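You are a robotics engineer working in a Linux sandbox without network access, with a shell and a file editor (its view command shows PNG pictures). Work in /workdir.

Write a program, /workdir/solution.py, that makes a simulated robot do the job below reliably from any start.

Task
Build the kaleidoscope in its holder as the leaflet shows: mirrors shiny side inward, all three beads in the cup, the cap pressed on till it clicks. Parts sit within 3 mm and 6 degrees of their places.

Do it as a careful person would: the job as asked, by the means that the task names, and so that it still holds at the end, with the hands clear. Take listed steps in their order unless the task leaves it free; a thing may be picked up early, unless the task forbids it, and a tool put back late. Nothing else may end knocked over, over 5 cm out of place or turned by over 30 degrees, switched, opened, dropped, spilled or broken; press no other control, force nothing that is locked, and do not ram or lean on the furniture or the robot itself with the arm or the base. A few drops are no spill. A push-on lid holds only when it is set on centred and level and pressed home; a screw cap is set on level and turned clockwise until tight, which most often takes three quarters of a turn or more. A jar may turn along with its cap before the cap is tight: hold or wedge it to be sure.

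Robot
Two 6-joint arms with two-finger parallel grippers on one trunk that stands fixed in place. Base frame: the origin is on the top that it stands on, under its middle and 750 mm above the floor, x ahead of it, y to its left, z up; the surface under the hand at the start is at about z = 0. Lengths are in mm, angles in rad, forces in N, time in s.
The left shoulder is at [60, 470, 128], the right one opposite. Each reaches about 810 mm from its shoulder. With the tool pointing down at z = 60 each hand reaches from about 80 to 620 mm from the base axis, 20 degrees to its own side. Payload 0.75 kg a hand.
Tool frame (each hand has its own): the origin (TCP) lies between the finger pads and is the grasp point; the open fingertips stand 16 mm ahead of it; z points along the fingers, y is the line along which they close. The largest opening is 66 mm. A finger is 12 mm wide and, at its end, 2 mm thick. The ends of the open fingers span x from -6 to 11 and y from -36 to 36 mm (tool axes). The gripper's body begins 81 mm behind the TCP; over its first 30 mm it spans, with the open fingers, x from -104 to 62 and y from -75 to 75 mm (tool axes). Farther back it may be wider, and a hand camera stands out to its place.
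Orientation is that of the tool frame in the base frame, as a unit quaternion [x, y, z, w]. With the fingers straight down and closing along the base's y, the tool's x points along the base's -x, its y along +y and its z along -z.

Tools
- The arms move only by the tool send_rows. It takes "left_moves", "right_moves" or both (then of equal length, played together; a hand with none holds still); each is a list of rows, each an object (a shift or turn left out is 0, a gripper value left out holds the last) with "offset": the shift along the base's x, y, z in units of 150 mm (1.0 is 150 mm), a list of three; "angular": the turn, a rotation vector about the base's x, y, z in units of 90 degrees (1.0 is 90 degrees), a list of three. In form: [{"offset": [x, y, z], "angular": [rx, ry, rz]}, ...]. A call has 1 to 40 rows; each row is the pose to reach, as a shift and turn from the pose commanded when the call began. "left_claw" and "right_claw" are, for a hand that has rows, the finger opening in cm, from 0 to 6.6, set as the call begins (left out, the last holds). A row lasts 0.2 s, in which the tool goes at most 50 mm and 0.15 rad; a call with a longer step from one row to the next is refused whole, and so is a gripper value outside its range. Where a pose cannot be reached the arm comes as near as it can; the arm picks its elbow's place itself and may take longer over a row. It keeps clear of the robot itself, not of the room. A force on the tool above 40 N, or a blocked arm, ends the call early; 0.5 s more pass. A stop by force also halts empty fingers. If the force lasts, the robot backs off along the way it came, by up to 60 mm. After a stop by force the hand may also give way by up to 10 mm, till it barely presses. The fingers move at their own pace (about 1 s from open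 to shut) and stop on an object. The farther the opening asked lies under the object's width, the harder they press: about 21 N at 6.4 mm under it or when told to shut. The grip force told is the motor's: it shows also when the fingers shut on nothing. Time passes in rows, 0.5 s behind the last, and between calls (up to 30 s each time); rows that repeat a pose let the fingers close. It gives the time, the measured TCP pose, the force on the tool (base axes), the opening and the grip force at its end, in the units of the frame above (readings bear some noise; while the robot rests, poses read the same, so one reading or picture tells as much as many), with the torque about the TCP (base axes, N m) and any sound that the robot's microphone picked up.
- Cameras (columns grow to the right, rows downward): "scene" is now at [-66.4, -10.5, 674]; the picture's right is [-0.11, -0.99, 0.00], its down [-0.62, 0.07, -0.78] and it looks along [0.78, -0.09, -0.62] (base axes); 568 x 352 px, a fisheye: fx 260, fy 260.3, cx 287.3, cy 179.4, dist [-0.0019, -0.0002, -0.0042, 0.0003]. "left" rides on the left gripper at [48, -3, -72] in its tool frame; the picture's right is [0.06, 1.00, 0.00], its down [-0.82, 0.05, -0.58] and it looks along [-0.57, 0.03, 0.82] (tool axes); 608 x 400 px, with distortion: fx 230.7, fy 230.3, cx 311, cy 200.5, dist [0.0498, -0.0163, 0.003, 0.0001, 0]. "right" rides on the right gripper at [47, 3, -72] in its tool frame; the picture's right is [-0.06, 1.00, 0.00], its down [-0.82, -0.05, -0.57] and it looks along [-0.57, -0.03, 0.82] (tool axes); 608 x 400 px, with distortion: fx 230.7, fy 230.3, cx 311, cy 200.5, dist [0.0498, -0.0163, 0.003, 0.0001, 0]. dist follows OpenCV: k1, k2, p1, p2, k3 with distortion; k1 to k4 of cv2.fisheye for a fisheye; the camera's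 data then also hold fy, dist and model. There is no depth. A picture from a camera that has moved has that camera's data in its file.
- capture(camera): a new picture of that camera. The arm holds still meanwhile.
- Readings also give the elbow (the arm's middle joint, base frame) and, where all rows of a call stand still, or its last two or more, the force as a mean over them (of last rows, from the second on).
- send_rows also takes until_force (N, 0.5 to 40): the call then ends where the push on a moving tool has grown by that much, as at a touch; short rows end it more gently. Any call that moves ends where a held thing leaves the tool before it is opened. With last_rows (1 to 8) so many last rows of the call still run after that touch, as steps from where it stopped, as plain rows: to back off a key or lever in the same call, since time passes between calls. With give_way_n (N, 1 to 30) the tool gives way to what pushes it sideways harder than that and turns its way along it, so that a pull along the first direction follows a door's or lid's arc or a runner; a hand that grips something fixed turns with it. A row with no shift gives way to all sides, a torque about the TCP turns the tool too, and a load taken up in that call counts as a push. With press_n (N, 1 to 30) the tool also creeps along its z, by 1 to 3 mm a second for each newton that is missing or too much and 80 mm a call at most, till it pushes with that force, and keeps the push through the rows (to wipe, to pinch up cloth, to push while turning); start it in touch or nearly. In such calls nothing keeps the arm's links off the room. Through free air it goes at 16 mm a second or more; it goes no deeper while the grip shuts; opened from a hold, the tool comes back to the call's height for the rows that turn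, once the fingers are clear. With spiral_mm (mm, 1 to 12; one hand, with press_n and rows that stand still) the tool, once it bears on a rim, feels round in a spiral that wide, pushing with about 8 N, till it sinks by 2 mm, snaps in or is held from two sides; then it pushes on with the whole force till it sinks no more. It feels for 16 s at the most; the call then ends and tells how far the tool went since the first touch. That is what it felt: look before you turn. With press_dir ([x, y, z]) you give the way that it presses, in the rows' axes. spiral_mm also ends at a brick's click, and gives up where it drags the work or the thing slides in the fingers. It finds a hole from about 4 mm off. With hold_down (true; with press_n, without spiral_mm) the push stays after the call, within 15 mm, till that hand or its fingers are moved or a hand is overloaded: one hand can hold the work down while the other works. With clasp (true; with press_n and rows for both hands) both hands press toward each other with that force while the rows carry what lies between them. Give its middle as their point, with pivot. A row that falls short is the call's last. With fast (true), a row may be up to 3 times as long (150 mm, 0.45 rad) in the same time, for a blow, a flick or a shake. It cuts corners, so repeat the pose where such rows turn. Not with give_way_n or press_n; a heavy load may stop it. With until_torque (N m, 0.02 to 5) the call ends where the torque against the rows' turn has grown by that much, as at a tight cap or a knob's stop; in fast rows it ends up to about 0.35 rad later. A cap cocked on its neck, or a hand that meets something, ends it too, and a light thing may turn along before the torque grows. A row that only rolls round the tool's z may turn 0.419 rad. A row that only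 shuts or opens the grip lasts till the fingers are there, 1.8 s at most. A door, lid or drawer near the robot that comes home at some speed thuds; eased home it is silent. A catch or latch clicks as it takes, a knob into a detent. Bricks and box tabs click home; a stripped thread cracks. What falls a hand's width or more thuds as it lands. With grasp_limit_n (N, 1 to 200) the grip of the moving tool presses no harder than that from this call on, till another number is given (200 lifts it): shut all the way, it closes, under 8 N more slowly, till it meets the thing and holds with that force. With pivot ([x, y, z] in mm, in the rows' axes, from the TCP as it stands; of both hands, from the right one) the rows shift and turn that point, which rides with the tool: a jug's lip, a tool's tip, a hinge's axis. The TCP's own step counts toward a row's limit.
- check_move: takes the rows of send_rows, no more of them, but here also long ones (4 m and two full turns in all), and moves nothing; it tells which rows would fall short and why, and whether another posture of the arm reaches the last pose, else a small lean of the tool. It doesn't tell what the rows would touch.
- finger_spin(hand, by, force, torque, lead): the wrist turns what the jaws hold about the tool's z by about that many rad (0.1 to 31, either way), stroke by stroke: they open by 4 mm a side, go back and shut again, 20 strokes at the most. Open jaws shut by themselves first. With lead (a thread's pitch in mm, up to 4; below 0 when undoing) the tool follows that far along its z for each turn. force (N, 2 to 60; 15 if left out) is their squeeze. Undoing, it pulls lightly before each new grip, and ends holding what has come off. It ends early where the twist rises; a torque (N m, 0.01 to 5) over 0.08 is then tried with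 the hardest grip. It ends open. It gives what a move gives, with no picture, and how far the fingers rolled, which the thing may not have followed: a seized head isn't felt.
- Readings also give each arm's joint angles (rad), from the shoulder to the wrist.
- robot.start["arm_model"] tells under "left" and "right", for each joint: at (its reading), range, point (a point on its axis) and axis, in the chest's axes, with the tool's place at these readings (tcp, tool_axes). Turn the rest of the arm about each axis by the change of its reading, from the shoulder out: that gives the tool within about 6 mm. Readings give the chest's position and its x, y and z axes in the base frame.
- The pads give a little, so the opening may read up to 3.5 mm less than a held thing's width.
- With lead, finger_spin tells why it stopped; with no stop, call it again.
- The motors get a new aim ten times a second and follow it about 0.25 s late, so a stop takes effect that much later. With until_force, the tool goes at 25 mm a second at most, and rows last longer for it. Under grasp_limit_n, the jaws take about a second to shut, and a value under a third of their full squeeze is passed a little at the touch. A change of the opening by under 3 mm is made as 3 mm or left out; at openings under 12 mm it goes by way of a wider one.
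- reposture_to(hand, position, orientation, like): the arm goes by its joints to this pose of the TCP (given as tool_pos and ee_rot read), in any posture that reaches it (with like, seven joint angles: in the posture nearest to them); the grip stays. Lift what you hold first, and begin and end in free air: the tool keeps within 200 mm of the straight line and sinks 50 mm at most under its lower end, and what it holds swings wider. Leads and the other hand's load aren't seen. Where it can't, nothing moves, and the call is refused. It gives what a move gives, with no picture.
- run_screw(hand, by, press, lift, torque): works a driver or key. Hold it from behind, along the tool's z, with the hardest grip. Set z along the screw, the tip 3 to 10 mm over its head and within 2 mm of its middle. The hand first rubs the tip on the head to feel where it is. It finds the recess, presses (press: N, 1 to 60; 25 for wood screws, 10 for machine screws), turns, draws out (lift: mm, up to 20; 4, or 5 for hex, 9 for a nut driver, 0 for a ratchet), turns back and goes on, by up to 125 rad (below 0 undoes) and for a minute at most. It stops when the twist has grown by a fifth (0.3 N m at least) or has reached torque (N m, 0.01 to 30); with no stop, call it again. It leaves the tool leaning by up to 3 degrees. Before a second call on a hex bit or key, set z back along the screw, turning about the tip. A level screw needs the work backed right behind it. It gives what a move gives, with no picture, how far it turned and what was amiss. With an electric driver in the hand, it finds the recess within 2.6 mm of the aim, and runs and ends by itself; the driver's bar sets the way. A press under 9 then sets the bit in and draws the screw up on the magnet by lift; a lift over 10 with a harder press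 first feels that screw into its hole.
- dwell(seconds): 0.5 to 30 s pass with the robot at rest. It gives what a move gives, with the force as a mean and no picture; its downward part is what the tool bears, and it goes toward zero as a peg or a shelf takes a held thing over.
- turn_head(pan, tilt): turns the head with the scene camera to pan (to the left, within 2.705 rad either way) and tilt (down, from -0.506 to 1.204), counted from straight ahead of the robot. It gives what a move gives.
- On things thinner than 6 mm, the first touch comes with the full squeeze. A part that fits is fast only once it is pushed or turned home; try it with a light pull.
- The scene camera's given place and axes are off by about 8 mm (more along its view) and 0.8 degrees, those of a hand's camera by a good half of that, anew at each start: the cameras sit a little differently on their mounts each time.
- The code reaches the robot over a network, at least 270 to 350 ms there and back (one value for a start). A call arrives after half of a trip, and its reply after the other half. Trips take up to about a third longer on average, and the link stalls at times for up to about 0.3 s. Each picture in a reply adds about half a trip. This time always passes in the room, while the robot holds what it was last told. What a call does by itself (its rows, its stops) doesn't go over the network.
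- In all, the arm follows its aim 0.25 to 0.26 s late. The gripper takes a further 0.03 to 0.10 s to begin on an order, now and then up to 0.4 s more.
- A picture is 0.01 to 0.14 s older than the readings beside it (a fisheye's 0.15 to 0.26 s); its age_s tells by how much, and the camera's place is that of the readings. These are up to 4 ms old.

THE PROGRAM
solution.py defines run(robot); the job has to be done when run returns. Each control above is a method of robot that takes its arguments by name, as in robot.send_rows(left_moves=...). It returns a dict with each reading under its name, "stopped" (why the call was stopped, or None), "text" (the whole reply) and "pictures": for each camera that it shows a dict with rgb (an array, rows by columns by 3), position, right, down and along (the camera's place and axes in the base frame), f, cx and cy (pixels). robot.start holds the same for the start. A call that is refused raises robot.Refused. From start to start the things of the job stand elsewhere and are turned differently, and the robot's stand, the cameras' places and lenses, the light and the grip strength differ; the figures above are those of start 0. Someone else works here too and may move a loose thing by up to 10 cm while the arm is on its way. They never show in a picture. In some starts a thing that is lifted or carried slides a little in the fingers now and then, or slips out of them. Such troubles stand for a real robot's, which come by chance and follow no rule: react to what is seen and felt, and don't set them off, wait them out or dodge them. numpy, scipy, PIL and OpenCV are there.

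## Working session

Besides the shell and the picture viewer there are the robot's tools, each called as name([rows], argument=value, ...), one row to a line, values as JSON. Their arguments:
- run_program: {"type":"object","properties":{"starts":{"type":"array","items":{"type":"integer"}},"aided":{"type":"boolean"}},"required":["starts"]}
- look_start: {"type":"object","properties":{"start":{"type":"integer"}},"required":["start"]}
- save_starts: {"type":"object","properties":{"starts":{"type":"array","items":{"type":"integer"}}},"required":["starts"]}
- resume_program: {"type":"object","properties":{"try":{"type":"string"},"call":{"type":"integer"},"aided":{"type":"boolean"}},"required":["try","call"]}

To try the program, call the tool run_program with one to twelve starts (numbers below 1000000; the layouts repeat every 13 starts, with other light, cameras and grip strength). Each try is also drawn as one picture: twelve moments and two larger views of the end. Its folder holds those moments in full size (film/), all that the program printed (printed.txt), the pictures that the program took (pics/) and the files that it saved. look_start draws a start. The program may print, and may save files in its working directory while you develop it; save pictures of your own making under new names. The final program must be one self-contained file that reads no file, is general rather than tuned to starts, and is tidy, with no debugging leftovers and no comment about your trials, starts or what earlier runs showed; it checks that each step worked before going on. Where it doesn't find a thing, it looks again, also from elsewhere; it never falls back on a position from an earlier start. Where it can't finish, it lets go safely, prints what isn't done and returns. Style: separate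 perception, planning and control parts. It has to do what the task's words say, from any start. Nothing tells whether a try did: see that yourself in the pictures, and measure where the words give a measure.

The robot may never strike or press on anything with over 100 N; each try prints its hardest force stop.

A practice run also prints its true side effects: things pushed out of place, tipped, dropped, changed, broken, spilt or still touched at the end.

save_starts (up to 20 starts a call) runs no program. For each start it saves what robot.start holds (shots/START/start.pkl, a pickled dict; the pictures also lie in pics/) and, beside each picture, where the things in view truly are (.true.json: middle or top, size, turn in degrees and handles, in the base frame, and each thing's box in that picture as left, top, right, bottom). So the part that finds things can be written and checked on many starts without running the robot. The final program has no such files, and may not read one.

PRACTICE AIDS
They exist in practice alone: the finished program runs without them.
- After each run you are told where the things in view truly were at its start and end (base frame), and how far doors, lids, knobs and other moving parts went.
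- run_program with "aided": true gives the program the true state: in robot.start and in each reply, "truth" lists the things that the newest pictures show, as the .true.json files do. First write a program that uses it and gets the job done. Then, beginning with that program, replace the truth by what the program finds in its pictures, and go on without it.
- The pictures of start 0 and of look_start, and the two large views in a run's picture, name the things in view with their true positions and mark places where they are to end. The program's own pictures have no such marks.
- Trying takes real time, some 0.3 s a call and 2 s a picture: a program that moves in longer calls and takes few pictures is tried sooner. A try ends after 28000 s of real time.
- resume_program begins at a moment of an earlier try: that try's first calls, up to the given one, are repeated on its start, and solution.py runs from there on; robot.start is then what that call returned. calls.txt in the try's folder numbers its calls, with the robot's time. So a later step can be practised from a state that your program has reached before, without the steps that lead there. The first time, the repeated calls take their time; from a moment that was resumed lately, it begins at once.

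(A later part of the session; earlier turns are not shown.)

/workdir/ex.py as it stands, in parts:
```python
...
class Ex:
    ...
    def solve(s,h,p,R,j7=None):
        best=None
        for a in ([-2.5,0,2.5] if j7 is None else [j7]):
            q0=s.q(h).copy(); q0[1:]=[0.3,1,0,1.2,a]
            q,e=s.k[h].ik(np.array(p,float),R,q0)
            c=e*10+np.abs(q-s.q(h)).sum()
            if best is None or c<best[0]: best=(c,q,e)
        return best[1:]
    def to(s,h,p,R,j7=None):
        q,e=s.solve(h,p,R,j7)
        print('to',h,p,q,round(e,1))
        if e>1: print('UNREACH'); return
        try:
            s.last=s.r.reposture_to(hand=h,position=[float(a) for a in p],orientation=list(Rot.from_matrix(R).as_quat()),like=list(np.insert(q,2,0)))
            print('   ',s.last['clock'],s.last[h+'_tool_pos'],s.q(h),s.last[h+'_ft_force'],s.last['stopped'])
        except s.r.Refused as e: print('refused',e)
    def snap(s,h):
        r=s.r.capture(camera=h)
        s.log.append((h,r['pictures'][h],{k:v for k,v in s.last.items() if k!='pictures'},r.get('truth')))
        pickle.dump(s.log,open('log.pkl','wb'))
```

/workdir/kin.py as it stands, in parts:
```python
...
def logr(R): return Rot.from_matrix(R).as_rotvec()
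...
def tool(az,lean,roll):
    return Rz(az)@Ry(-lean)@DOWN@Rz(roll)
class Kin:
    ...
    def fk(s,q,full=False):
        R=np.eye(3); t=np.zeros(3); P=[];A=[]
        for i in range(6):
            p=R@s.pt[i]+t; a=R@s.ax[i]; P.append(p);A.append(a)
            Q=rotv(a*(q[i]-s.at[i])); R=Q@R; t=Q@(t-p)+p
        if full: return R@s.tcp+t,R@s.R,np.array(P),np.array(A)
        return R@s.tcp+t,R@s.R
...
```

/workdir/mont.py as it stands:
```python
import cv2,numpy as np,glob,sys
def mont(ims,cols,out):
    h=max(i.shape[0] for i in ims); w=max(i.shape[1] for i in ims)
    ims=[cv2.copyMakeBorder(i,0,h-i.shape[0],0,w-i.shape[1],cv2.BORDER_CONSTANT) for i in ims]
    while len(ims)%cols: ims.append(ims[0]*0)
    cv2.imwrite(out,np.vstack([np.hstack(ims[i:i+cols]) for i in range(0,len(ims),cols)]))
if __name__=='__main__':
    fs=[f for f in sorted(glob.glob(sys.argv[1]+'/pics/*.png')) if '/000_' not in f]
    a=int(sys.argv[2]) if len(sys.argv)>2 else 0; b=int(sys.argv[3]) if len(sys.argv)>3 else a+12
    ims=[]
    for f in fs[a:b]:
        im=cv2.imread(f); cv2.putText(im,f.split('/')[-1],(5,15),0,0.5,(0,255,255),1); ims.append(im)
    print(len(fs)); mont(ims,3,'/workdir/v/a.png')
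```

run_program(starts=[0], aided=true)

```text
start 0: the program ran to its end; ended at 45 s after 36 calls; force stops 0; side effects: none; picture: runs/004_start0/film.png
truly, at the start (base frame, mm): mirror strip middle [459.0, -145.0, 67.0], turned 90.0 degrees; mirror strip middle [459.0, -205.0, 67.0], turned 90.0 degrees; mirror strip middle [459.0, -265.0, 67.0], turned 90.0 degrees; grip collar middle [520.0, -96.0, 20.0], turned -171.0 degrees; bead cup middle [380.0, 118.0, 27.0], turned 119.0 degrees; glass bead middle [610.0, 32.0, 17.0], turned 141.0 degrees; glass bead middle [506.0, 178.0, 17.0], turned 41.0 degrees; glass bead middle [600.0, 71.0, 17.0], turned 56.0 degrees; end cap middle [487.0, 328.0, 30.0], turned 35.0 degrees; kaleidoscope leaflet middle [211.0, -97.0, 133.0], turned 84.0 degrees; kaleidoscope tube middle [470.0, 25.0, 75.0], turned 90.0 degrees; kaleidoscope board middle [530.0, 25.0, 22.0], turned 90.0 degrees
truly, at the end (base frame, mm): mirror strip middle [459.0, -145.0, 67.0], turned 90.0 degrees; mirror strip middle [459.0, -205.0, 67.0], turned 90.0 degrees; mirror strip middle [459.0, -265.0, 67.0], turned 90.0 degrees; grip collar middle [520.0, -96.0, 20.0], turned -171.0 degrees; bead cup middle [380.0, 118.0, 27.0], turned 119.0 degrees; glass bead middle [610.0, 32.0, 17.0], turned 141.0 degrees; glass bead middle [506.0, 178.0, 17.0], turned 41.0 degrees; glass bead middle [600.0, 71.0, 17.0], turned 56.0 degrees; end cap middle [487.0, 328.0, 30.0], turned 35.0 degrees; kaleidoscope leaflet middle [211.0, -97.0, 133.0], turned 84.0 degrees; kaleidoscope tube middle [470.0, 25.0, 75.0], turned 90.0 degrees; kaleidoscope board middle [530.0, 25.0, 22.0], turned 90.0 degrees
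, 25, 200] [ 0.83  0.48  1.11 -0.01  0.95 -2.87] 0.0
    10.9 [471.4, 25.9, 179.0] [ 0.82  0.51  1.11  0.    0.95 -2.88] [11.0, -10.9, 1.9] None
to left [470, 25, 170] [ 0.83  0.48  1.19 -0.01  0.85 -2.87] 0.0
    12.6 [470.6, 26.7, 154.9] [ 0.82  0.51  1.2  -0.    0.86 -2.88] [6.4, -6.6, 2.8] None
to left [490, 25, 170] [ 0.8   0.54  1.1   0.02  0.89 -2.91] 0.0
    14.2 [486.0, 26.8, 156.3] [ 0.8   0.55  1.13  0.01  0.89 -2.9 ] [-11.0, 9.9, -3.3] None
to left [450, 25, 170] [ 0.86  0.43  1.28 -0.03  0.82 -2.83] 0.0
    16.0 [452.0, 26.5, 149.0] [ 0.85  0.47  1.28 -0.03  0.83 -2.83] [10.5, -11.2, 0.5] None
to left [470, 45, 170] [ 0.8   0.43  1.28  0.02  0.82 -2.91] 0.0
    17.7 [469.5, 44.5, 147.8] [ 0.8   0.46  1.28  0.01  0.82 -2.9 ] [11.0, -12.6, 0.5] None
to left [470, 5, 170] [ 0.85  0.54  1.09 -0.03  0.89 -2.84] 0.0
    19.4 [469.3, 9.3, 157.0] [ 0.85  0.55  1.11 -0.02  0.89 -2.84] [-9.0, 12.4, -2.6] None
to left [470, 25, 200] [ 0.83  0.31  1.59 -0.04  0.2  -2.83] 0.0
    21.8 [468.3, 22.5, 177.4] [ 0.84  0.34  1.59 -0.06  0.2  -2.81] [10.0, -10.1, -0.4] None
to left [400, 118, 120] [ 0.8   0.16  1.87  0.03  0.51 -2.92] 0.0
    23.6 [398.0, 116.5, 106.1] [ 0.8   0.18  1.87  0.02  0.5  -2.92] [6.8, -9.0, -1.8] None
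to left [350, 148, 60] [ 0.85  0.1   2.35  0.12 -0.19 -2.98] 0.0
    25.9 [349.2, 150.2, 48.8] [ 0.84  0.13  2.35  0.08 -0.18 -2.94] [5.7, -5.1, -4.0] None
to left [400, 200, 200] [ 0.62 -0.1   1.9   0.17  0.74  3.05] 11.3
UNREACH
to left [480, 320, 120] [ 0.34  0.03  2.04  0.01  0.46 -2.89] 0.0
    28.1 [473.3, 319.6, 102.5] [ 0.34  0.05  2.06  0.03  0.46 -2.91] [-0.1, 0.3, -6.9] None
to left [400, 300, 250] [ 0.51 -0.3   1.94 -0.12  0.91 -2.67] 0.0
    30.1 [399.7, 302.4, 235.2] [ 0.5  -0.29  1.96 -0.11  0.9  -2.68] [-0.3, 1.3, -5.1] None
to right [420, -200, 220] [ 0.66  0.13  1.45 -0.04  1.29  3.05] 10.4
UNREACH
to right [520, -110, 170] [ 0.68  0.41  1.32 -0.05  0.8   3.05] 0.4
    33.9 [518.0, -114.7, 158.1] [ 0.67  0.41  1.34 -0.05  0.81  3.05] [-8.6, -7.2, -1.5] None
to right [400, -250, 230] [ 0.41  0.2   1.34  0.34  1.69 -0.79] 0.0
    38.2 [401.2, -248.5, 218.2] [ 0.41  0.23  1.35  0.33  1.69 -0.78] [5.3, 3.1, 0.6] None
to right [380, -230, 200] [ 0.46  0.36  1.25  0.39  1.88 -1.76] 0.0
    40.4 [379.7, -233.1, 192.5] [ 0.46  0.37  1.27  0.38  1.87 -1.75] [-11.2, -5.6, -3.1] None
to right [380, -150, 200] [0.69 0.42 1.1  0.23 1.75 1.06] 0.0
    44.1 [379.8, -153.1, 191.4] [0.68 0.43 1.12 0.23 1.75 1.05] [-9.9, -9.0, -4.1] None
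```

```bash
cd /workdir; python3 mont.py runs/004_start0 0 9; cp v/a.png v/b.png; python3 mont.py runs/004_start0 9 18
```

```text
17
17
```

View /workdir/v/b.png

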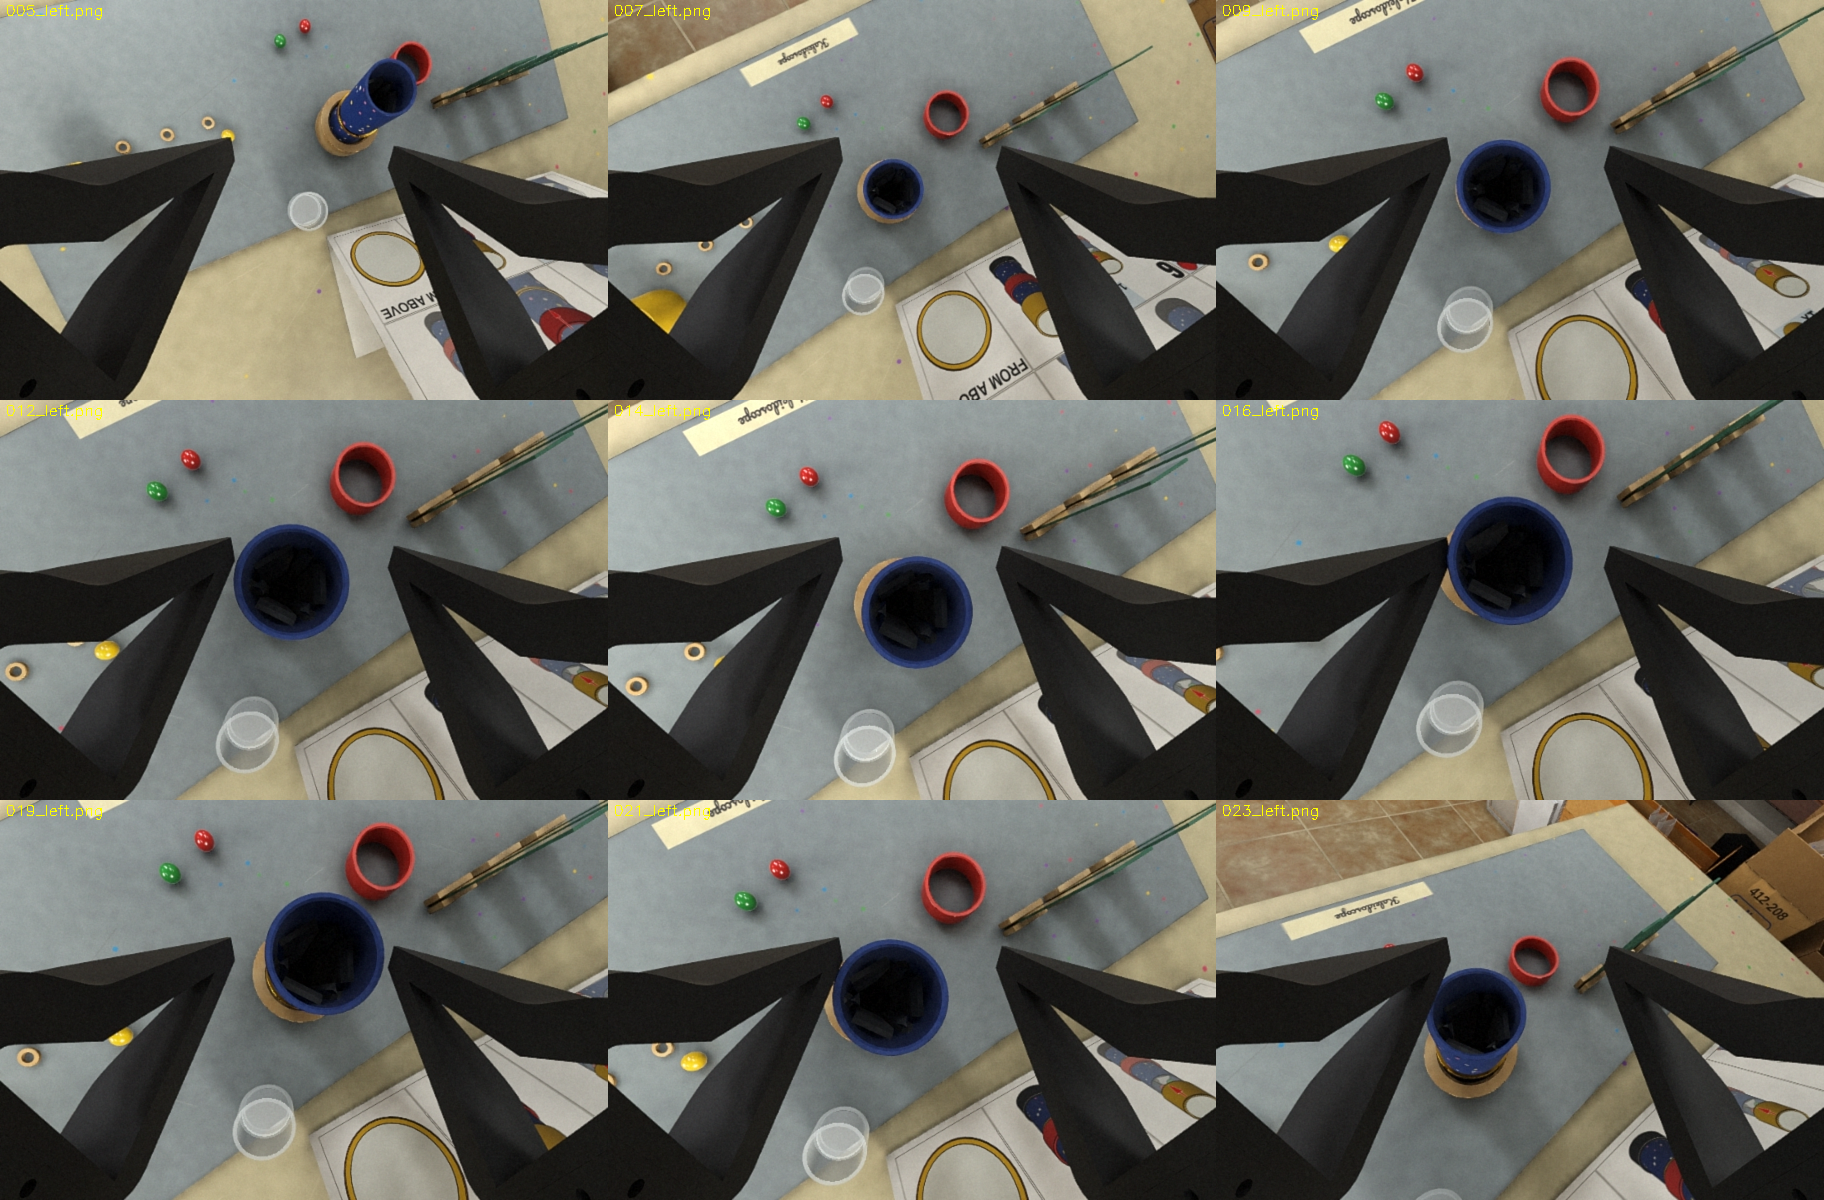

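View /workdir/v/a.png

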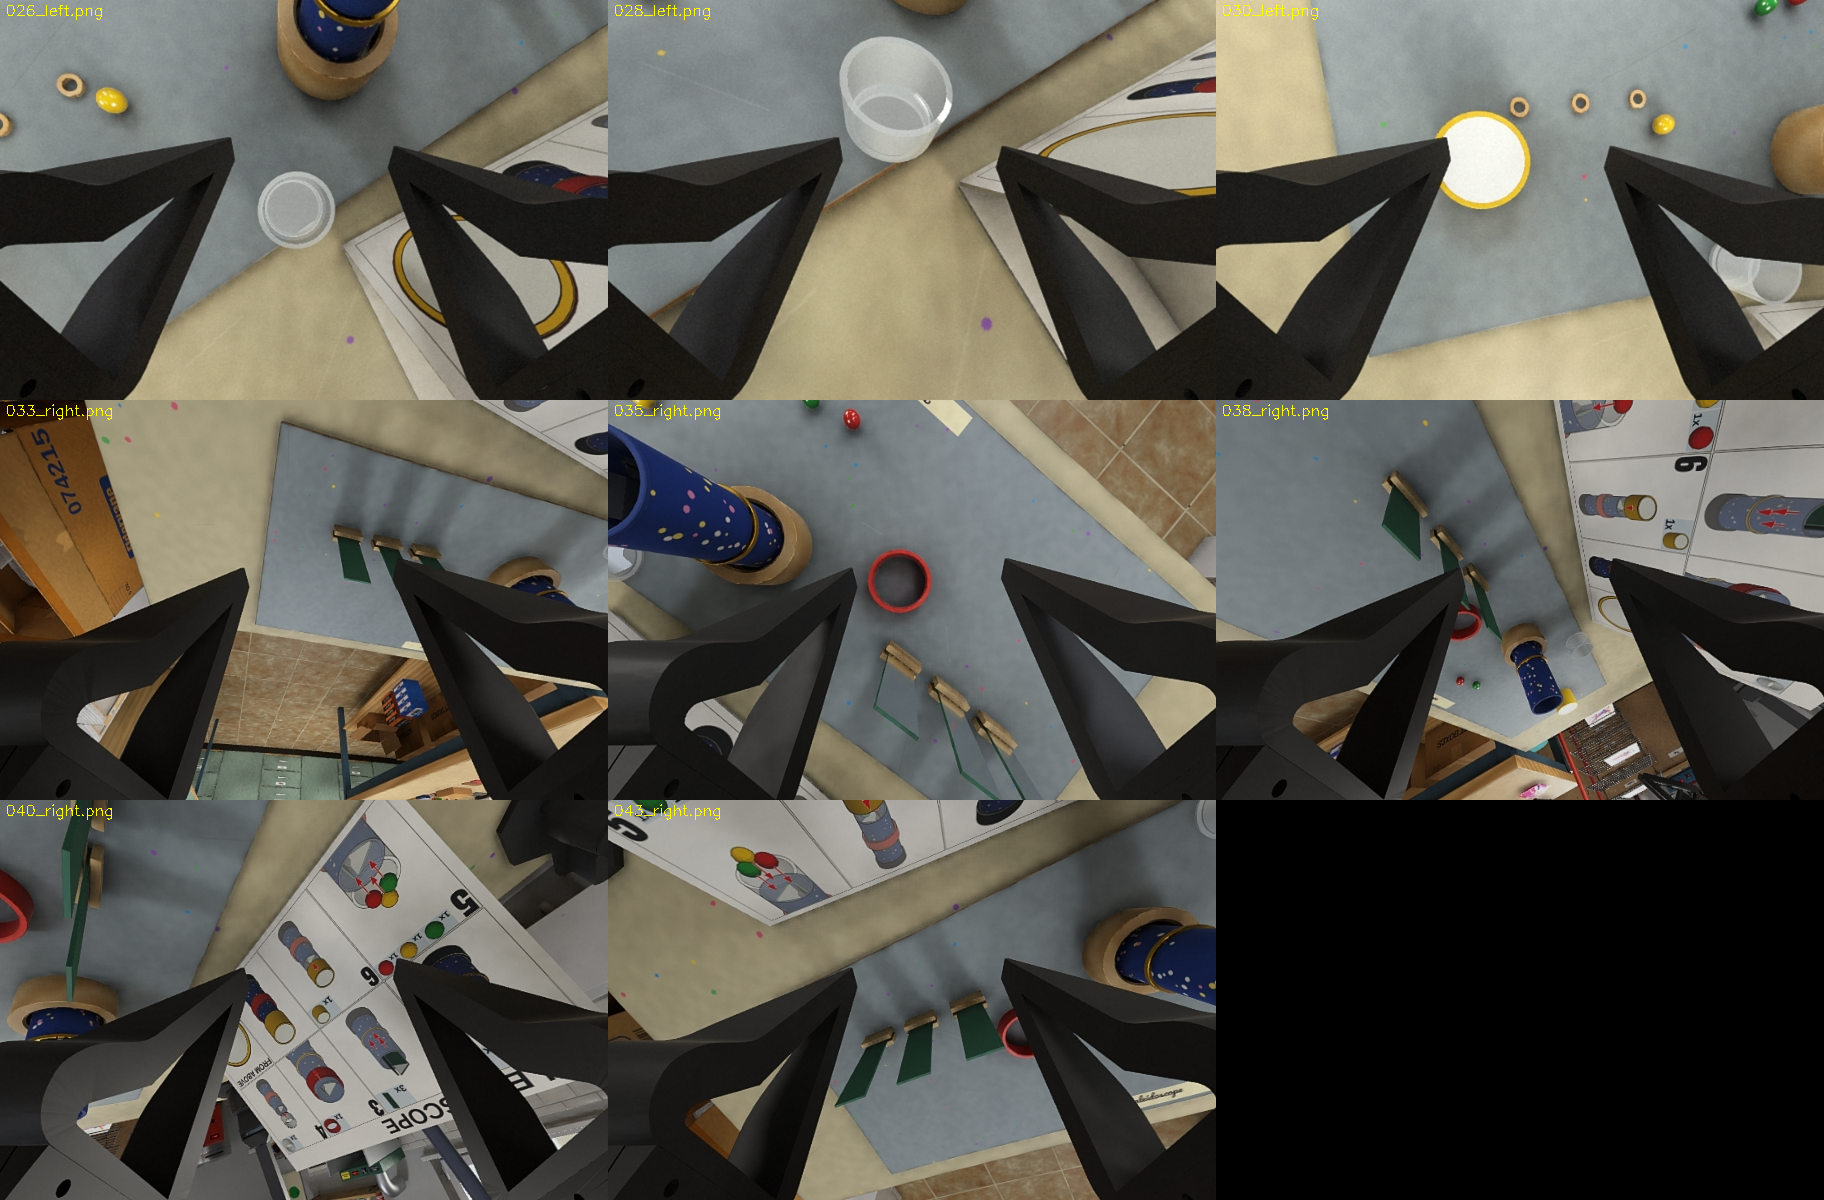

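```bash
cd /workdir; python3 -c "
import cv2,numpy as np
from mont import mont
ims=[]
for n,(cx,cy) in {'012':(291,182),'014':(309,212),'016':(294,161),'019':(324,154),'021':(282,197),'023':(260,215)}.items():
    im=cv2.imread(f'runs/004_start0/pics/{n}_left.png')[cy-70:cy+70,cx-70:cx+70].astype(np.float32)
    im=cv2.resize(im,None,fx=4,fy=4,interpolation=cv2.INTER_CUBIC).clip(0)
    ims.append((255*(im/70).clip(0,1)**0.7).astype(np.uint8))
mont(ims,3,'v/a.png')
a=cv2.imread('runs/003_start0/pics/014_right.png')[20:150,420:608]
b=cv2.imread('runs/003_start0/pics/007_right.png')[20:150,390:580]
c=cv2.imread('runs/003_start0/pics/007_right.png')[240:370,320:450]
d=cv2.imread('runs/004_start0/pics/028_left.png')[20:180,210:360]
ims=[cv2.rotate(cv2.resize((255*(i/255.)**0.7).astype(np.uint8),None,fx=4,fy=4,interpolation=cv2.INTER_CUBIC),cv2.ROTATE_90_COUNTERCLOCKWISE) for i in (a,b,c)]+[cv2.resize(d,None,fx=4,fy=4,interpolation=cv2.INTER_CUBIC)]
mont(ims,4,'v/b.png')
"
```

```text
(no output)
```

View /workdir/v/a.png

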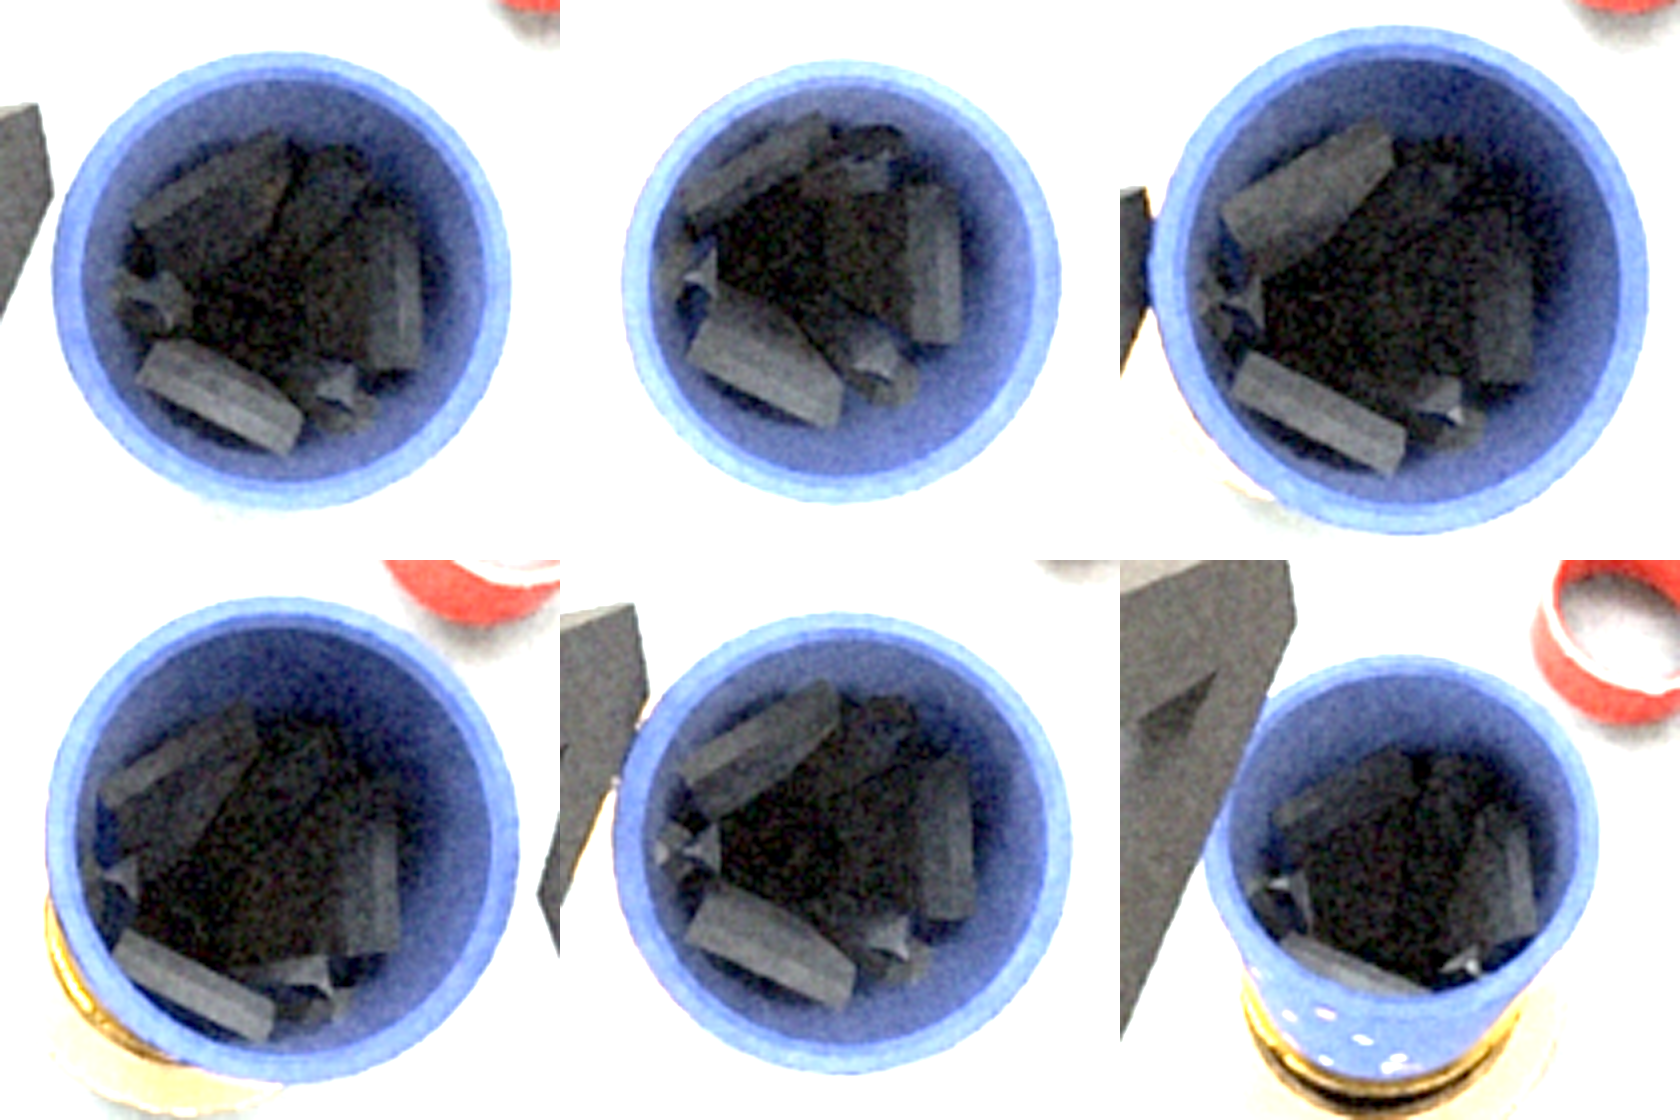

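View /workdir/v/b.png

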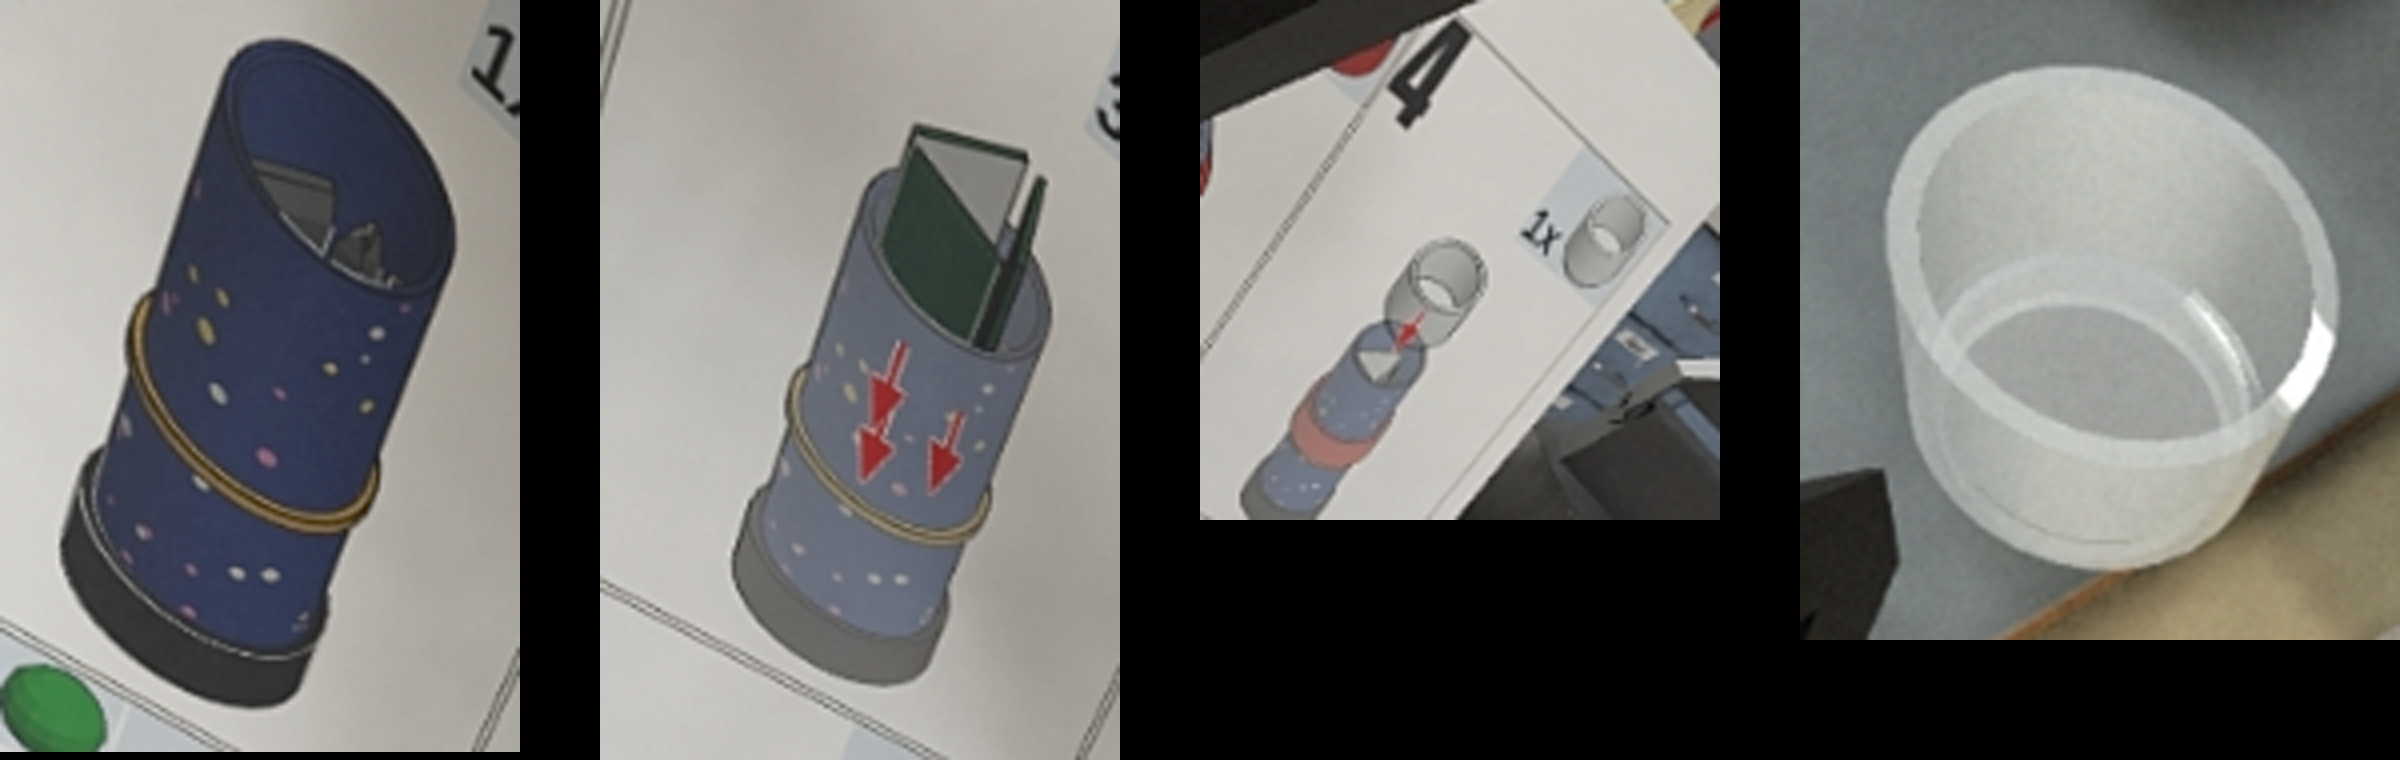

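```bash
cd /workdir; cat >> ex.py <<'E'
    def sync(s,h,p,R,j7=None):
        s.to(h,p,R,j7); s.cmd=getattr(s,'cmd',{}); s.cmd[h]=s.solve(h,p,R,j7)[0]
    def goq(s,h,q,claw=None,hold=0,step=40,**kw):
        k=s.k[h]; q0=s.cmd[h]
        p0,R0=k.fk(q0); n=1
        while True:
            P=[k.fk(q0+(q-q0)*i/n) for i in range(n+1)]
            if all(np.linalg.norm(P[i+1][0]-P[i][0])<step and np.linalg.norm(logr(P[i+1][1]@P[i][1].T))<0.14 for i in range(n)): break
            n+=1
        P=P[1:]+[P[-1]]*hold
        while P:
            c,P=P[:20],P[20:]
            rows=[dict(offset=list((p-p0)/150),angular=list(logr(R@R0.T)/(np.pi/2))) for p,R in c]
            a={h+'_moves':rows}; a.update(kw)
            if claw is not None: a[h+'_claw']=claw
            s.last=s.r.send_rows(**a); p0,R0=c[-1]
            if s.last['stopped'] or 'reach' in s.last['text']: print('!!',s.last['stopped'],[l for l in s.last['text'].split('\n') if 'reach' in l])
        s.cmd[h]=np.array(q)
        s.mv=getattr(s,'mv',[]); s.mv.append((h,q0,np.array(q),{k:v for k,v in s.last.items() if k not in('pictures','text')}))
        pickle.dump((s.r.start,s.mv),open('mv.pkl','wb'))
    def go(s,h,p,R,j7=None,**kw):
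        q,e=s.solve(h,p,R,j7)
        if e>1: print('UNREACH',h,p,q); return False
        s.goq(h,q,**kw); return True
E
cat > solution.py <<'E'
import sys; sys.path.insert(0,'/workdir')
from ex import *
def run(robot):
    e=Ex(robot)
    rg=np.random.default_rng(1)
    e.sync('right',[380,-330,280],tool(20,10,0))
    e.sync('left',[400,300,280],tool(-20,10,0))
    for h,sg in(('left',1),('right',-1)):
        for roll0,n in((0,8),(160*sg,14)):
            i=0
            while i<n:
                p=np.array([rg.uniform(400,560),sg*rg.uniform(0,250),rg.uniform(215,300)])
                az=np.degrees(np.arctan2(p[1]-470*sg,p[0]-60))+rg.uniform(-25,25)
                R=tool(az,rg.uniform(20,50) if roll0 else rg.uniform(0,25),roll0+rg.uniform(-30,10)*sg)
                q,er=e.solve(h,p,R,-2.5*sg*sg if (roll0 and h=='left') else (2.5 if roll0 else 0))
                if er>0.5 or q[4]<0.3 or q[2]<0.5 or abs(q[5])>3.0: continue
                e.goq(h,q); e.snap(h); i+=1
        j7=-2.5 if h=='left' else 2.5
        e.go(h,[470,25,215],tool(-48*sg,40,155*sg),j7); e.snap(h)
        q0=e.cmd[h].copy()
        for j,a in enumerate([.03,.03,.03,.08,.08,.08]):
            for f in(1,0,-1,0):
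                q=q0.copy(); q[j]+=a*f; e.goq(h,q); e.snap(h)
        for j,a in enumerate([.004,.004,.004,.008,.008,.008]):
            for f in(1,2,3,4,5,6,5,4,3,2,1,0,-1,-2,-3,0):
                q=q0.copy(); q[j]+=a*f; e.goq(h,q)
        e.go(h,[400,330*sg,280],tool(-20*sg,30,155*sg),j7)
E
```

```text
(no output)
```

run_program(starts=[0,5], aided=true)

```text
start 0: the program ran to its end; ended at 398 s after 384 calls; force stops 0; side effects: none; picture: runs/005_start0/film.png
truly, at the start (base frame, mm): mirror strip middle [459.0, -145.0, 67.0], turned 90.0 degrees; mirror strip middle [459.0, -205.0, 67.0], turned 90.0 degrees; mirror strip middle [459.0, -265.0, 67.0], turned 90.0 degrees; grip collar middle [520.0, -96.0, 20.0], turned -171.0 degrees; bead cup middle [380.0, 118.0, 27.0], turned 119.0 degrees; glass bead middle [610.0, 32.0, 17.0], turned 141.0 degrees; glass bead middle [506.0, 178.0, 17.0], turned 41.0 degrees; glass bead middle [600.0, 71.0, 17.0], turned 56.0 degrees; end cap middle [487.0, 328.0, 30.0], turned 35.0 degrees; kaleidoscope leaflet middle [211.0, -97.0, 133.0], turned 84.0 degrees; kaleidoscope tube middle [470.0, 25.0, 75.0], turned 90.0 degrees; kaleidoscope board middle [530.0, 25.0, 22.0], turned 90.0 degrees
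truly, at the end (base frame, mm): mirror strip middle [459.0, -145.0, 67.0], turned 90.0 degrees; mirror strip middle [459.0, -205.0, 67.0], turned 90.0 degrees; mirror strip middle [459.0, -265.0, 67.0], turned 90.0 degrees; grip collar middle [520.0, -96.0, 20.0], turned -171.0 degrees; bead cup middle [380.0, 118.0, 27.0], turned 119.0 degrees; glass bead middle [610.0, 32.0, 17.0], turned 141.0 degrees; glass bead middle [506.0, 178.0, 17.0], turned 41.0 degrees; glass bead middle [600.0, 71.0, 17.0], turned 56.0 degrees; end cap middle [487.0, 328.0, 30.0], turned 35.0 degrees; kaleidoscope tube middle [470.0, 25.0, 75.0], turned 90.0 degrees; kaleidoscope board middle [530.0, 25.0, 22.0], turned 90.0 degrees; kaleidoscope leaflet middle [211.0, -97.0, 133.0], turned 84.0 degrees
to right [380, -330, 280] [ 0.42 -0.14  1.56 -0.01  1.54  0.07] 0.0
    1.8 [381.6, -327.3, 272.6] [ 0.42 -0.11  1.56 -0.01  1.55  0.07] [8.0, 4.9, 4.9] None
to left [400, 300, 280] [ 0.48 -0.03  1.45 -0.02  1.56  0.12] 0.0
    3.5 [401.3, 297.4, 269.9] [ 0.48 -0.01  1.45 -0.02  1.56  0.13] [9.9, -5.6, 5.0] None
UNREACH right [470, 25, 215] [ 0.89  0.58  0.91 -0.04  0.95  3.05]
UNREACH right [400, -330, 280] [ 0.4  -0.3   1.8  -0.03  1.12  3.05]

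start 5: the program ran to its end; ended at 401 s after 384 calls; force stops 0; side effects: none; picture: runs/005_start5/film.png
truly, at the start (base frame, mm): mirror strip middle [459.0, -145.0, 67.0], turned 90.0 degrees; mirror strip middle [459.0, -205.0, 67.0], turned 90.0 degrees; mirror strip middle [459.0, -265.0, 67.0], turned 90.0 degrees; grip collar middle [624.0, 32.0, 20.0], turned -22.0 degrees; bead cup middle [448.0, 318.0, 27.0], turned -156.0 degrees; glass bead middle [575.0, -121.0, 17.0], turned -78.0 degrees; glass bead middle [561.0, 329.0, 17.0], turned -90.0 degrees; glass bead middle [568.0, 132.0, 17.0], turned -6.0 degrees; end cap middle [363.0, 61.0, 30.0], turned 172.0 degrees; kaleidoscope leaflet middle [178.0, -29.0, 133.0], turned 84.0 degrees; kaleidoscope tube middle [470.0, 25.0, 75.0], turned 90.0 degrees; kaleidoscope board middle [530.0, 25.0, 22.0], turned 90.0 degrees
truly, at the end (base frame, mm): mirror strip middle [459.0, -145.0, 67.0], turned 90.0 degrees; mirror strip middle [459.0, -205.0, 67.0], turned 90.0 degrees; mirror strip middle [459.0, -265.0, 67.0], turned 90.0 degrees; grip collar middle [624.0, 32.0, 20.0], turned -22.0 degrees; bead cup middle [448.0, 318.0, 27.0], turned -156.0 degrees; glass bead middle [575.0, -121.0, 17.0], turned -78.0 degrees; glass bead middle [568.0, 132.0, 17.0], turned -6.0 degrees; end cap middle [363.0, 61.0, 30.0], turned 172.0 degrees; kaleidoscope tube middle [470.0, 25.0, 75.0], turned 90.0 degrees; kaleidoscope board middle [530.0, 25.0, 22.0], turned 90.0 degrees; kaleidoscope leaflet middle [178.0, -29.0, 133.0], turned 84.0 degrees
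to right [380, -330, 280] [ 0.42 -0.14  1.56 -0.01  1.54  0.07] 0.0
    1.9 [381.4, -327.6, 272.8] [ 0.42 -0.12  1.56 -0.01  1.55  0.07] [7.8, 3.5, 5.1] None
to left [400, 300, 280] [ 0.48 -0.03  1.45 -0.02  1.55  0.12] 0.0
    3.5 [401.7, 297.5, 270.7] [ 0.48 -0.01  1.44 -0.02  1.57  0.13] [9.7, -5.6, 5.8] None
UNREACH right [470, 25, 215] [ 0.89  0.58  0.91 -0.04  0.95  3.05]
UNREACH right [400, -330, 280] [ 0.4  -0.3   1.8  -0.03  1.12  3.05]
```

```bash
cd /workdir; cat > an1.py <<'E'
from ex import *
np.set_printoptions(precision=1,suppress=True,linewidth=170)
def qmeas(k,r,h):
    q=np.array(r[h+'_joint angles'])[[0,1,3,4,5,6]]
    p=np.array(r[h+'_tool_pos']); R=Rot.from_quat(r[h+'_ee_rot']).as_matrix()
    p0,R0,P,A=k.fk(q,True)
    J=np.vstack([np.cross(A,p0-P).T/0.15,A.T/0.001,np.eye(6)/0.0004])
    e=np.r_[(p-p0)/0.15,logr(R@R0.T)/0.001,np.zeros(6)]
    return q+np.linalg.lstsq(J,e,rcond=None)[0],p-p0
if __name__=='__main__':
  for run in sys.argv[1:]:
    st,mv=pickle.load(open(f'runs/{run}/mv.pkl','rb'))
    K={h:Kin(st,h) for h in('left','right')}
    for i,(h,q0,q1,r) in enumerate(mv[:143]):
        q,dp=qmeas(K[h],r,h)
        p0,R0,P,A=K[h].fk(q,True)
        tau=np.cross(A,p0-P)@np.array(r[h+'_ft_force'])/1000+A@np.array(r[h+'_wrist_torque'])
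        if i<24: print(i,h[0],''.join('+' if a>1e-4 else '-' if a<-1e-4 else '0' for a in q1-q0),(q-q1)*1000,'tau',tau*10,dp,q)
        elif i==46: qb=q1; qm=q; print('base',(q-q1)*1000)
        elif i>46:
            j=(i-47)//16
            if (i-47)%16==0: print('\nJ',j,end=': ')
            print('%.0f:%.1f(%.2f)'%((q1-qb)[j]*1000,(q-qb)[j]*1000,tau[j]),end=' ')
E
python3 an1.py 005_start0
```

```text
0 l ++--++ [-6.2  0.6 27.8  3.5 -2.7 -9.2] tau [-0.4 15.3 39.6  1.3 26.1 -0.5] [-0.2 -0.2  0.4] [ 0.5  0.4  1.1 -0.1  1.6  0.6]
1 l ++-++- [-2.7  3.5 24.3 -4.4 -6.5  8.1] tau [-2.8 13.3 41.  -1.3 30.2  1. ] [-0.3  0.1  0. ] [ 0.6  0.4  1.  -0.   1.7  0.2]
2 l +-++-- [-5.1 34.2 -2.3 -3.6  8.   6.5] tau [ -3.9  -2.1 -37.7   0.1 -30.9   0.8] [ 0.1 -0.  -0.3] [ 0.7  0.3  1.2  0.1  1.5 -0.5]
3 l -+--++ [  2.5  10.6  17.7   5.8  -2.8 -10.1] tau [ 2.  13.  35.9  1.7 24.6 -0.8] [-0.3 -0.3  0.5] [ 0.6  0.3  1.  -0.   1.7  0.2]
4 l ++--++ [ -7.9  -0.9  35.3   3.8 -10.2 -12.6] tau [-3.5 20.2 41.3 -0.9 35.1 -1.1] [-0.4  0.1  0.5] [ 0.7  0.5  0.7 -0.   1.9  0.6]
5 l --++-- [-0.5 33.   3.8 -7.4  8.2  6.2] tau [ -3.4 -13.7 -46.5  -0.2 -40.4   0.9] [-0.1  0.4  0. ] [0.5 0.5 0.8 0.1 1.5 0.1]
6 l +-+--+ [-4.9 27.4  7.1  7.1 -4.3 -9.9] tau [  1.4  -1.5 -35.6  -0.2 -27.7  -0.6] [ 0.   0.2 -0.1] [ 0.7  0.2  1.3 -0.1  1.4  0.4]
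7 l -+-++- [  1.8   1.1  32.8  -7.7 -10.8   2.5] tau [ 2.3 22.4 43.6  0.4 32.6  1.4] [-0.4 -0.3  0.4] [0.5 0.5 0.8 0.  1.7 0.1]
8 l +-++-- [-3.7 33.6 -2.5 -4.1 12.1  8.2] tau [ -1.2  -1.2 -28.4   0.7 -22.3   0.8] [-0.3 -0.2 -0.2] [ 0.8  0.4  1.2  0.1  1.2 -2.9]
9 l -----+ [ 2.2 29.6 28.6  3.6 -3.6  0.1] tau [ 1.4 28.4 16.   1.8  2.3 -0.9] [-0.5 -0.3 -0.1] [ 0.6  0.4  1.1 -0.2  1.1 -2.6]
10 l ++-+++ [-2.2  7.5 18.  -6.5  2.8 -7.7] tau [-3.1 19.5 43.7 -2.5 29.3 -1.3] [-0.3 -0.7 -0.3] [ 0.6  0.4  1.1 -0.   1.2 -2.4]
11 l --+--+ [-0.3 30.5  0.3  3.4  5.  -4.3] tau [ -2.2  -2.6 -32.4  -3.6 -21.1  -0.7] [-0.3 -0.2 -0. ] [ 0.6  0.1  1.5 -0.2  0.9 -2. ]
12 l ++-++- [-2.4  9.5 15.1  3.4  2.7  6. ] tau [-4.9  1.2 19.5  1.5 15.2  1.5] [0.5 0.3 0.2] [ 0.9  0.2  1.4 -0.2  1.1 -2.5]
13 l --++-- [ 5.6 24.2  2.8 -4.9  2.   3.2] tau [ -0.6  -3.  -32.    1.8 -19.1   0.9] [0.1 0.  0.5] [ 0.5 -0.1  1.7  0.1  0.9 -2.8]
14 l ++---+ [-1.9  6.3 14.2 -5.6 12.4  3.3] tau [-3.5  2.7 30.1 -0.9 16.9 -0.4] [-0.4 -0.1  0.6] [ 0.7  0.1  1.7  0.   0.5 -2.5]
15 l ++--++ [-1.2  8.  20.8  4.7 -2.1 -7.8] tau [-2.5 27.2 45.5  1.6 39.4 -1.3] [-0.1 -0.1  0.4] [ 0.7  0.7  0.6 -0.1  1.6 -2.1]
16 l --++-- [ 3.4 41.8 -3.9 -5.2 10.3  9.4] tau [ -0.7 -16.2 -48.1  -1.4 -44.5   0.7] [-0.3 -0.1  0.5] [ 0.7  0.6  0.7 -0.1  1.1 -2.6]
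17 l --++-- [ 6.9 29.4 -3.5 -4.4  6.8  5.1] tau [  4.5   2.5 -28.9   2.2 -20.7   0.5] [-0.3 -0.1 -0.4] [ 0.6  0.1  1.6  0.   0.9 -2.7]
18 l ++-+-- [-1.9  3.8 22.8 -5.   4.5  3.2] tau [ 3.3  5.2 32.6  0.  21.9  0.7] [-0.4 -0.3  0.3] [ 0.8  0.2  1.4  0.1  0.8 -2.9]
19 l -+-+++ [ 1.1  7.1 14.9 -1.1  8.2 -5.7] tau [ 3.4  5.9 23.8 -1.2 16.  -0.6] [-0.4 -0.   0.3] [ 0.5  0.2  1.4  0.2  0.9 -2.8]
20 l +-+-++ [-10.4  23.7  -0.8  11.9  -1.4  -9.2] tau [  0.7   0.2 -28.5  -2.  -19.5  -0.1] [ 0.2  0.1 -0. ] [ 0.7 -0.1  1.8 -0.2  0.9 -2.3]
21 l ++-++- [ 0.9  4.5 22.8 -8.7 -2.1  9.9] tau [ 3.  19.4 43.8  1.5 32.2  0.5] [ 0.2  0.1 -0. ] [ 0.9  0.4  0.9 -0.   1.4 -2.9]
22 l -+++-+ [ 3.5  6.5  2.2 -2.5 11.  -8.6] tau [ -2.2 -21.4 -15.5  -1.4  -4.6  -1.1] [ 0.1 -0.1  1.2] [ 0.8  0.4  1.2  0.   0.9 -2.7]
23 l +00000 [-6.4 10.3  6.8  0.5  9.4  0. ] tau [-7.2  6.  25.7 -1.8 17.1  0.5] [-0.5 -0.7  0.4] [ 0.8  0.4  1.2  0.   0.8 -2.7]
base [-1.  12.6 10.1  0.7  7.5 -8.5]

J 0: 4:-1.0(-0.74) 8:3.4(-0.74) 12:7.1(-0.52) 16:10.4(-0.36) 20:14.7(-0.49) 24:19.1(-0.50) 20:19.2(0.14) 16:19.5(0.52) 12:17.6(0.76) 8:12.0(0.08) 4:5.6(0.35) 0:5.1(0.44) -4:-1.1(-0.52) -8:-3.2(0.34) -12:-6.0(0.23) 0:-6.1(-0.16) 
J 1: 4:14.3(-1.39) 8:15.0(-1.04) 12:19.6(-0.32) 16:22.7(-1.54) 20:26.1(-1.39) 24:28.1(-2.19) 20:28.3(-0.37) 16:28.5(0.17) 12:28.4(1.18) 8:28.2(1.63) 4:28.2(1.00) 0:28.1(2.33) -4:28.1(2.27) -8:27.9(2.78) -12:27.6(3.70) 0:26.6(1.79) 
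J 2: 4:9.8(-1.65) 8:18.6(-3.31) 12:18.7(-1.59) 16:21.2(-2.89) 20:28.5(-3.05) 24:31.4(-1.44) 20:31.3(0.63) 16:30.8(2.73) 12:29.0(2.12) 8:24.6(2.90) 4:17.2(2.63) 0:14.8(0.32) -4:12.0(2.91) -8:9.9(1.15) -12:4.8(2.77) 0:6.7(-2.97) 
J 3: 8:4.4(-0.19) 16:4.3(-0.09) 24:25.3(0.14) 32:30.4(-0.06) 40:37.4(-0.19) 48:44.3(-0.10) 40:42.3(-0.06) 32:32.3(0.01) 24:28.7(0.05) 16:16.6(-0.13) 8:7.6(-0.02) 0:4.4(-0.05) -8:-6.6(-0.13) -16:-9.7(0.02) -24:-14.4(0.13) 0:-1.5(0.01) 
J 4: 8:9.3(-0.30) 16:19.5(1.40) 24:22.9(0.02) 32:26.3(-1.67) 40:35.2(-1.60) 48:46.2(0.16) 40:37.1(-1.47) 32:39.1(0.70) 24:33.1(0.70) 16:19.7(0.22) 8:9.7(-0.41) 0:9.5(0.54) -8:-7.4(-1.53) -16:-20.2(-1.74) -24:-20.6(0.95) 0:0.6(0.58) 
J 5: 8:5.3(-0.03) 16:17.3(-0.07) 24:17.3(0.02) 32:24.4(-0.09) 40:29.2(-0.12) 48:29.3(-0.14) 40:29.3(-0.16) 32:29.4(0.04) 24:24.4(0.05) 16:15.4(0.05) 8:8.2(0.15) 0:3.1(0.18) -8:3.3(0.10) -16:-15.6(0.06) -24:-22.6(0.13) 0:-5.6(-0.10) 
```

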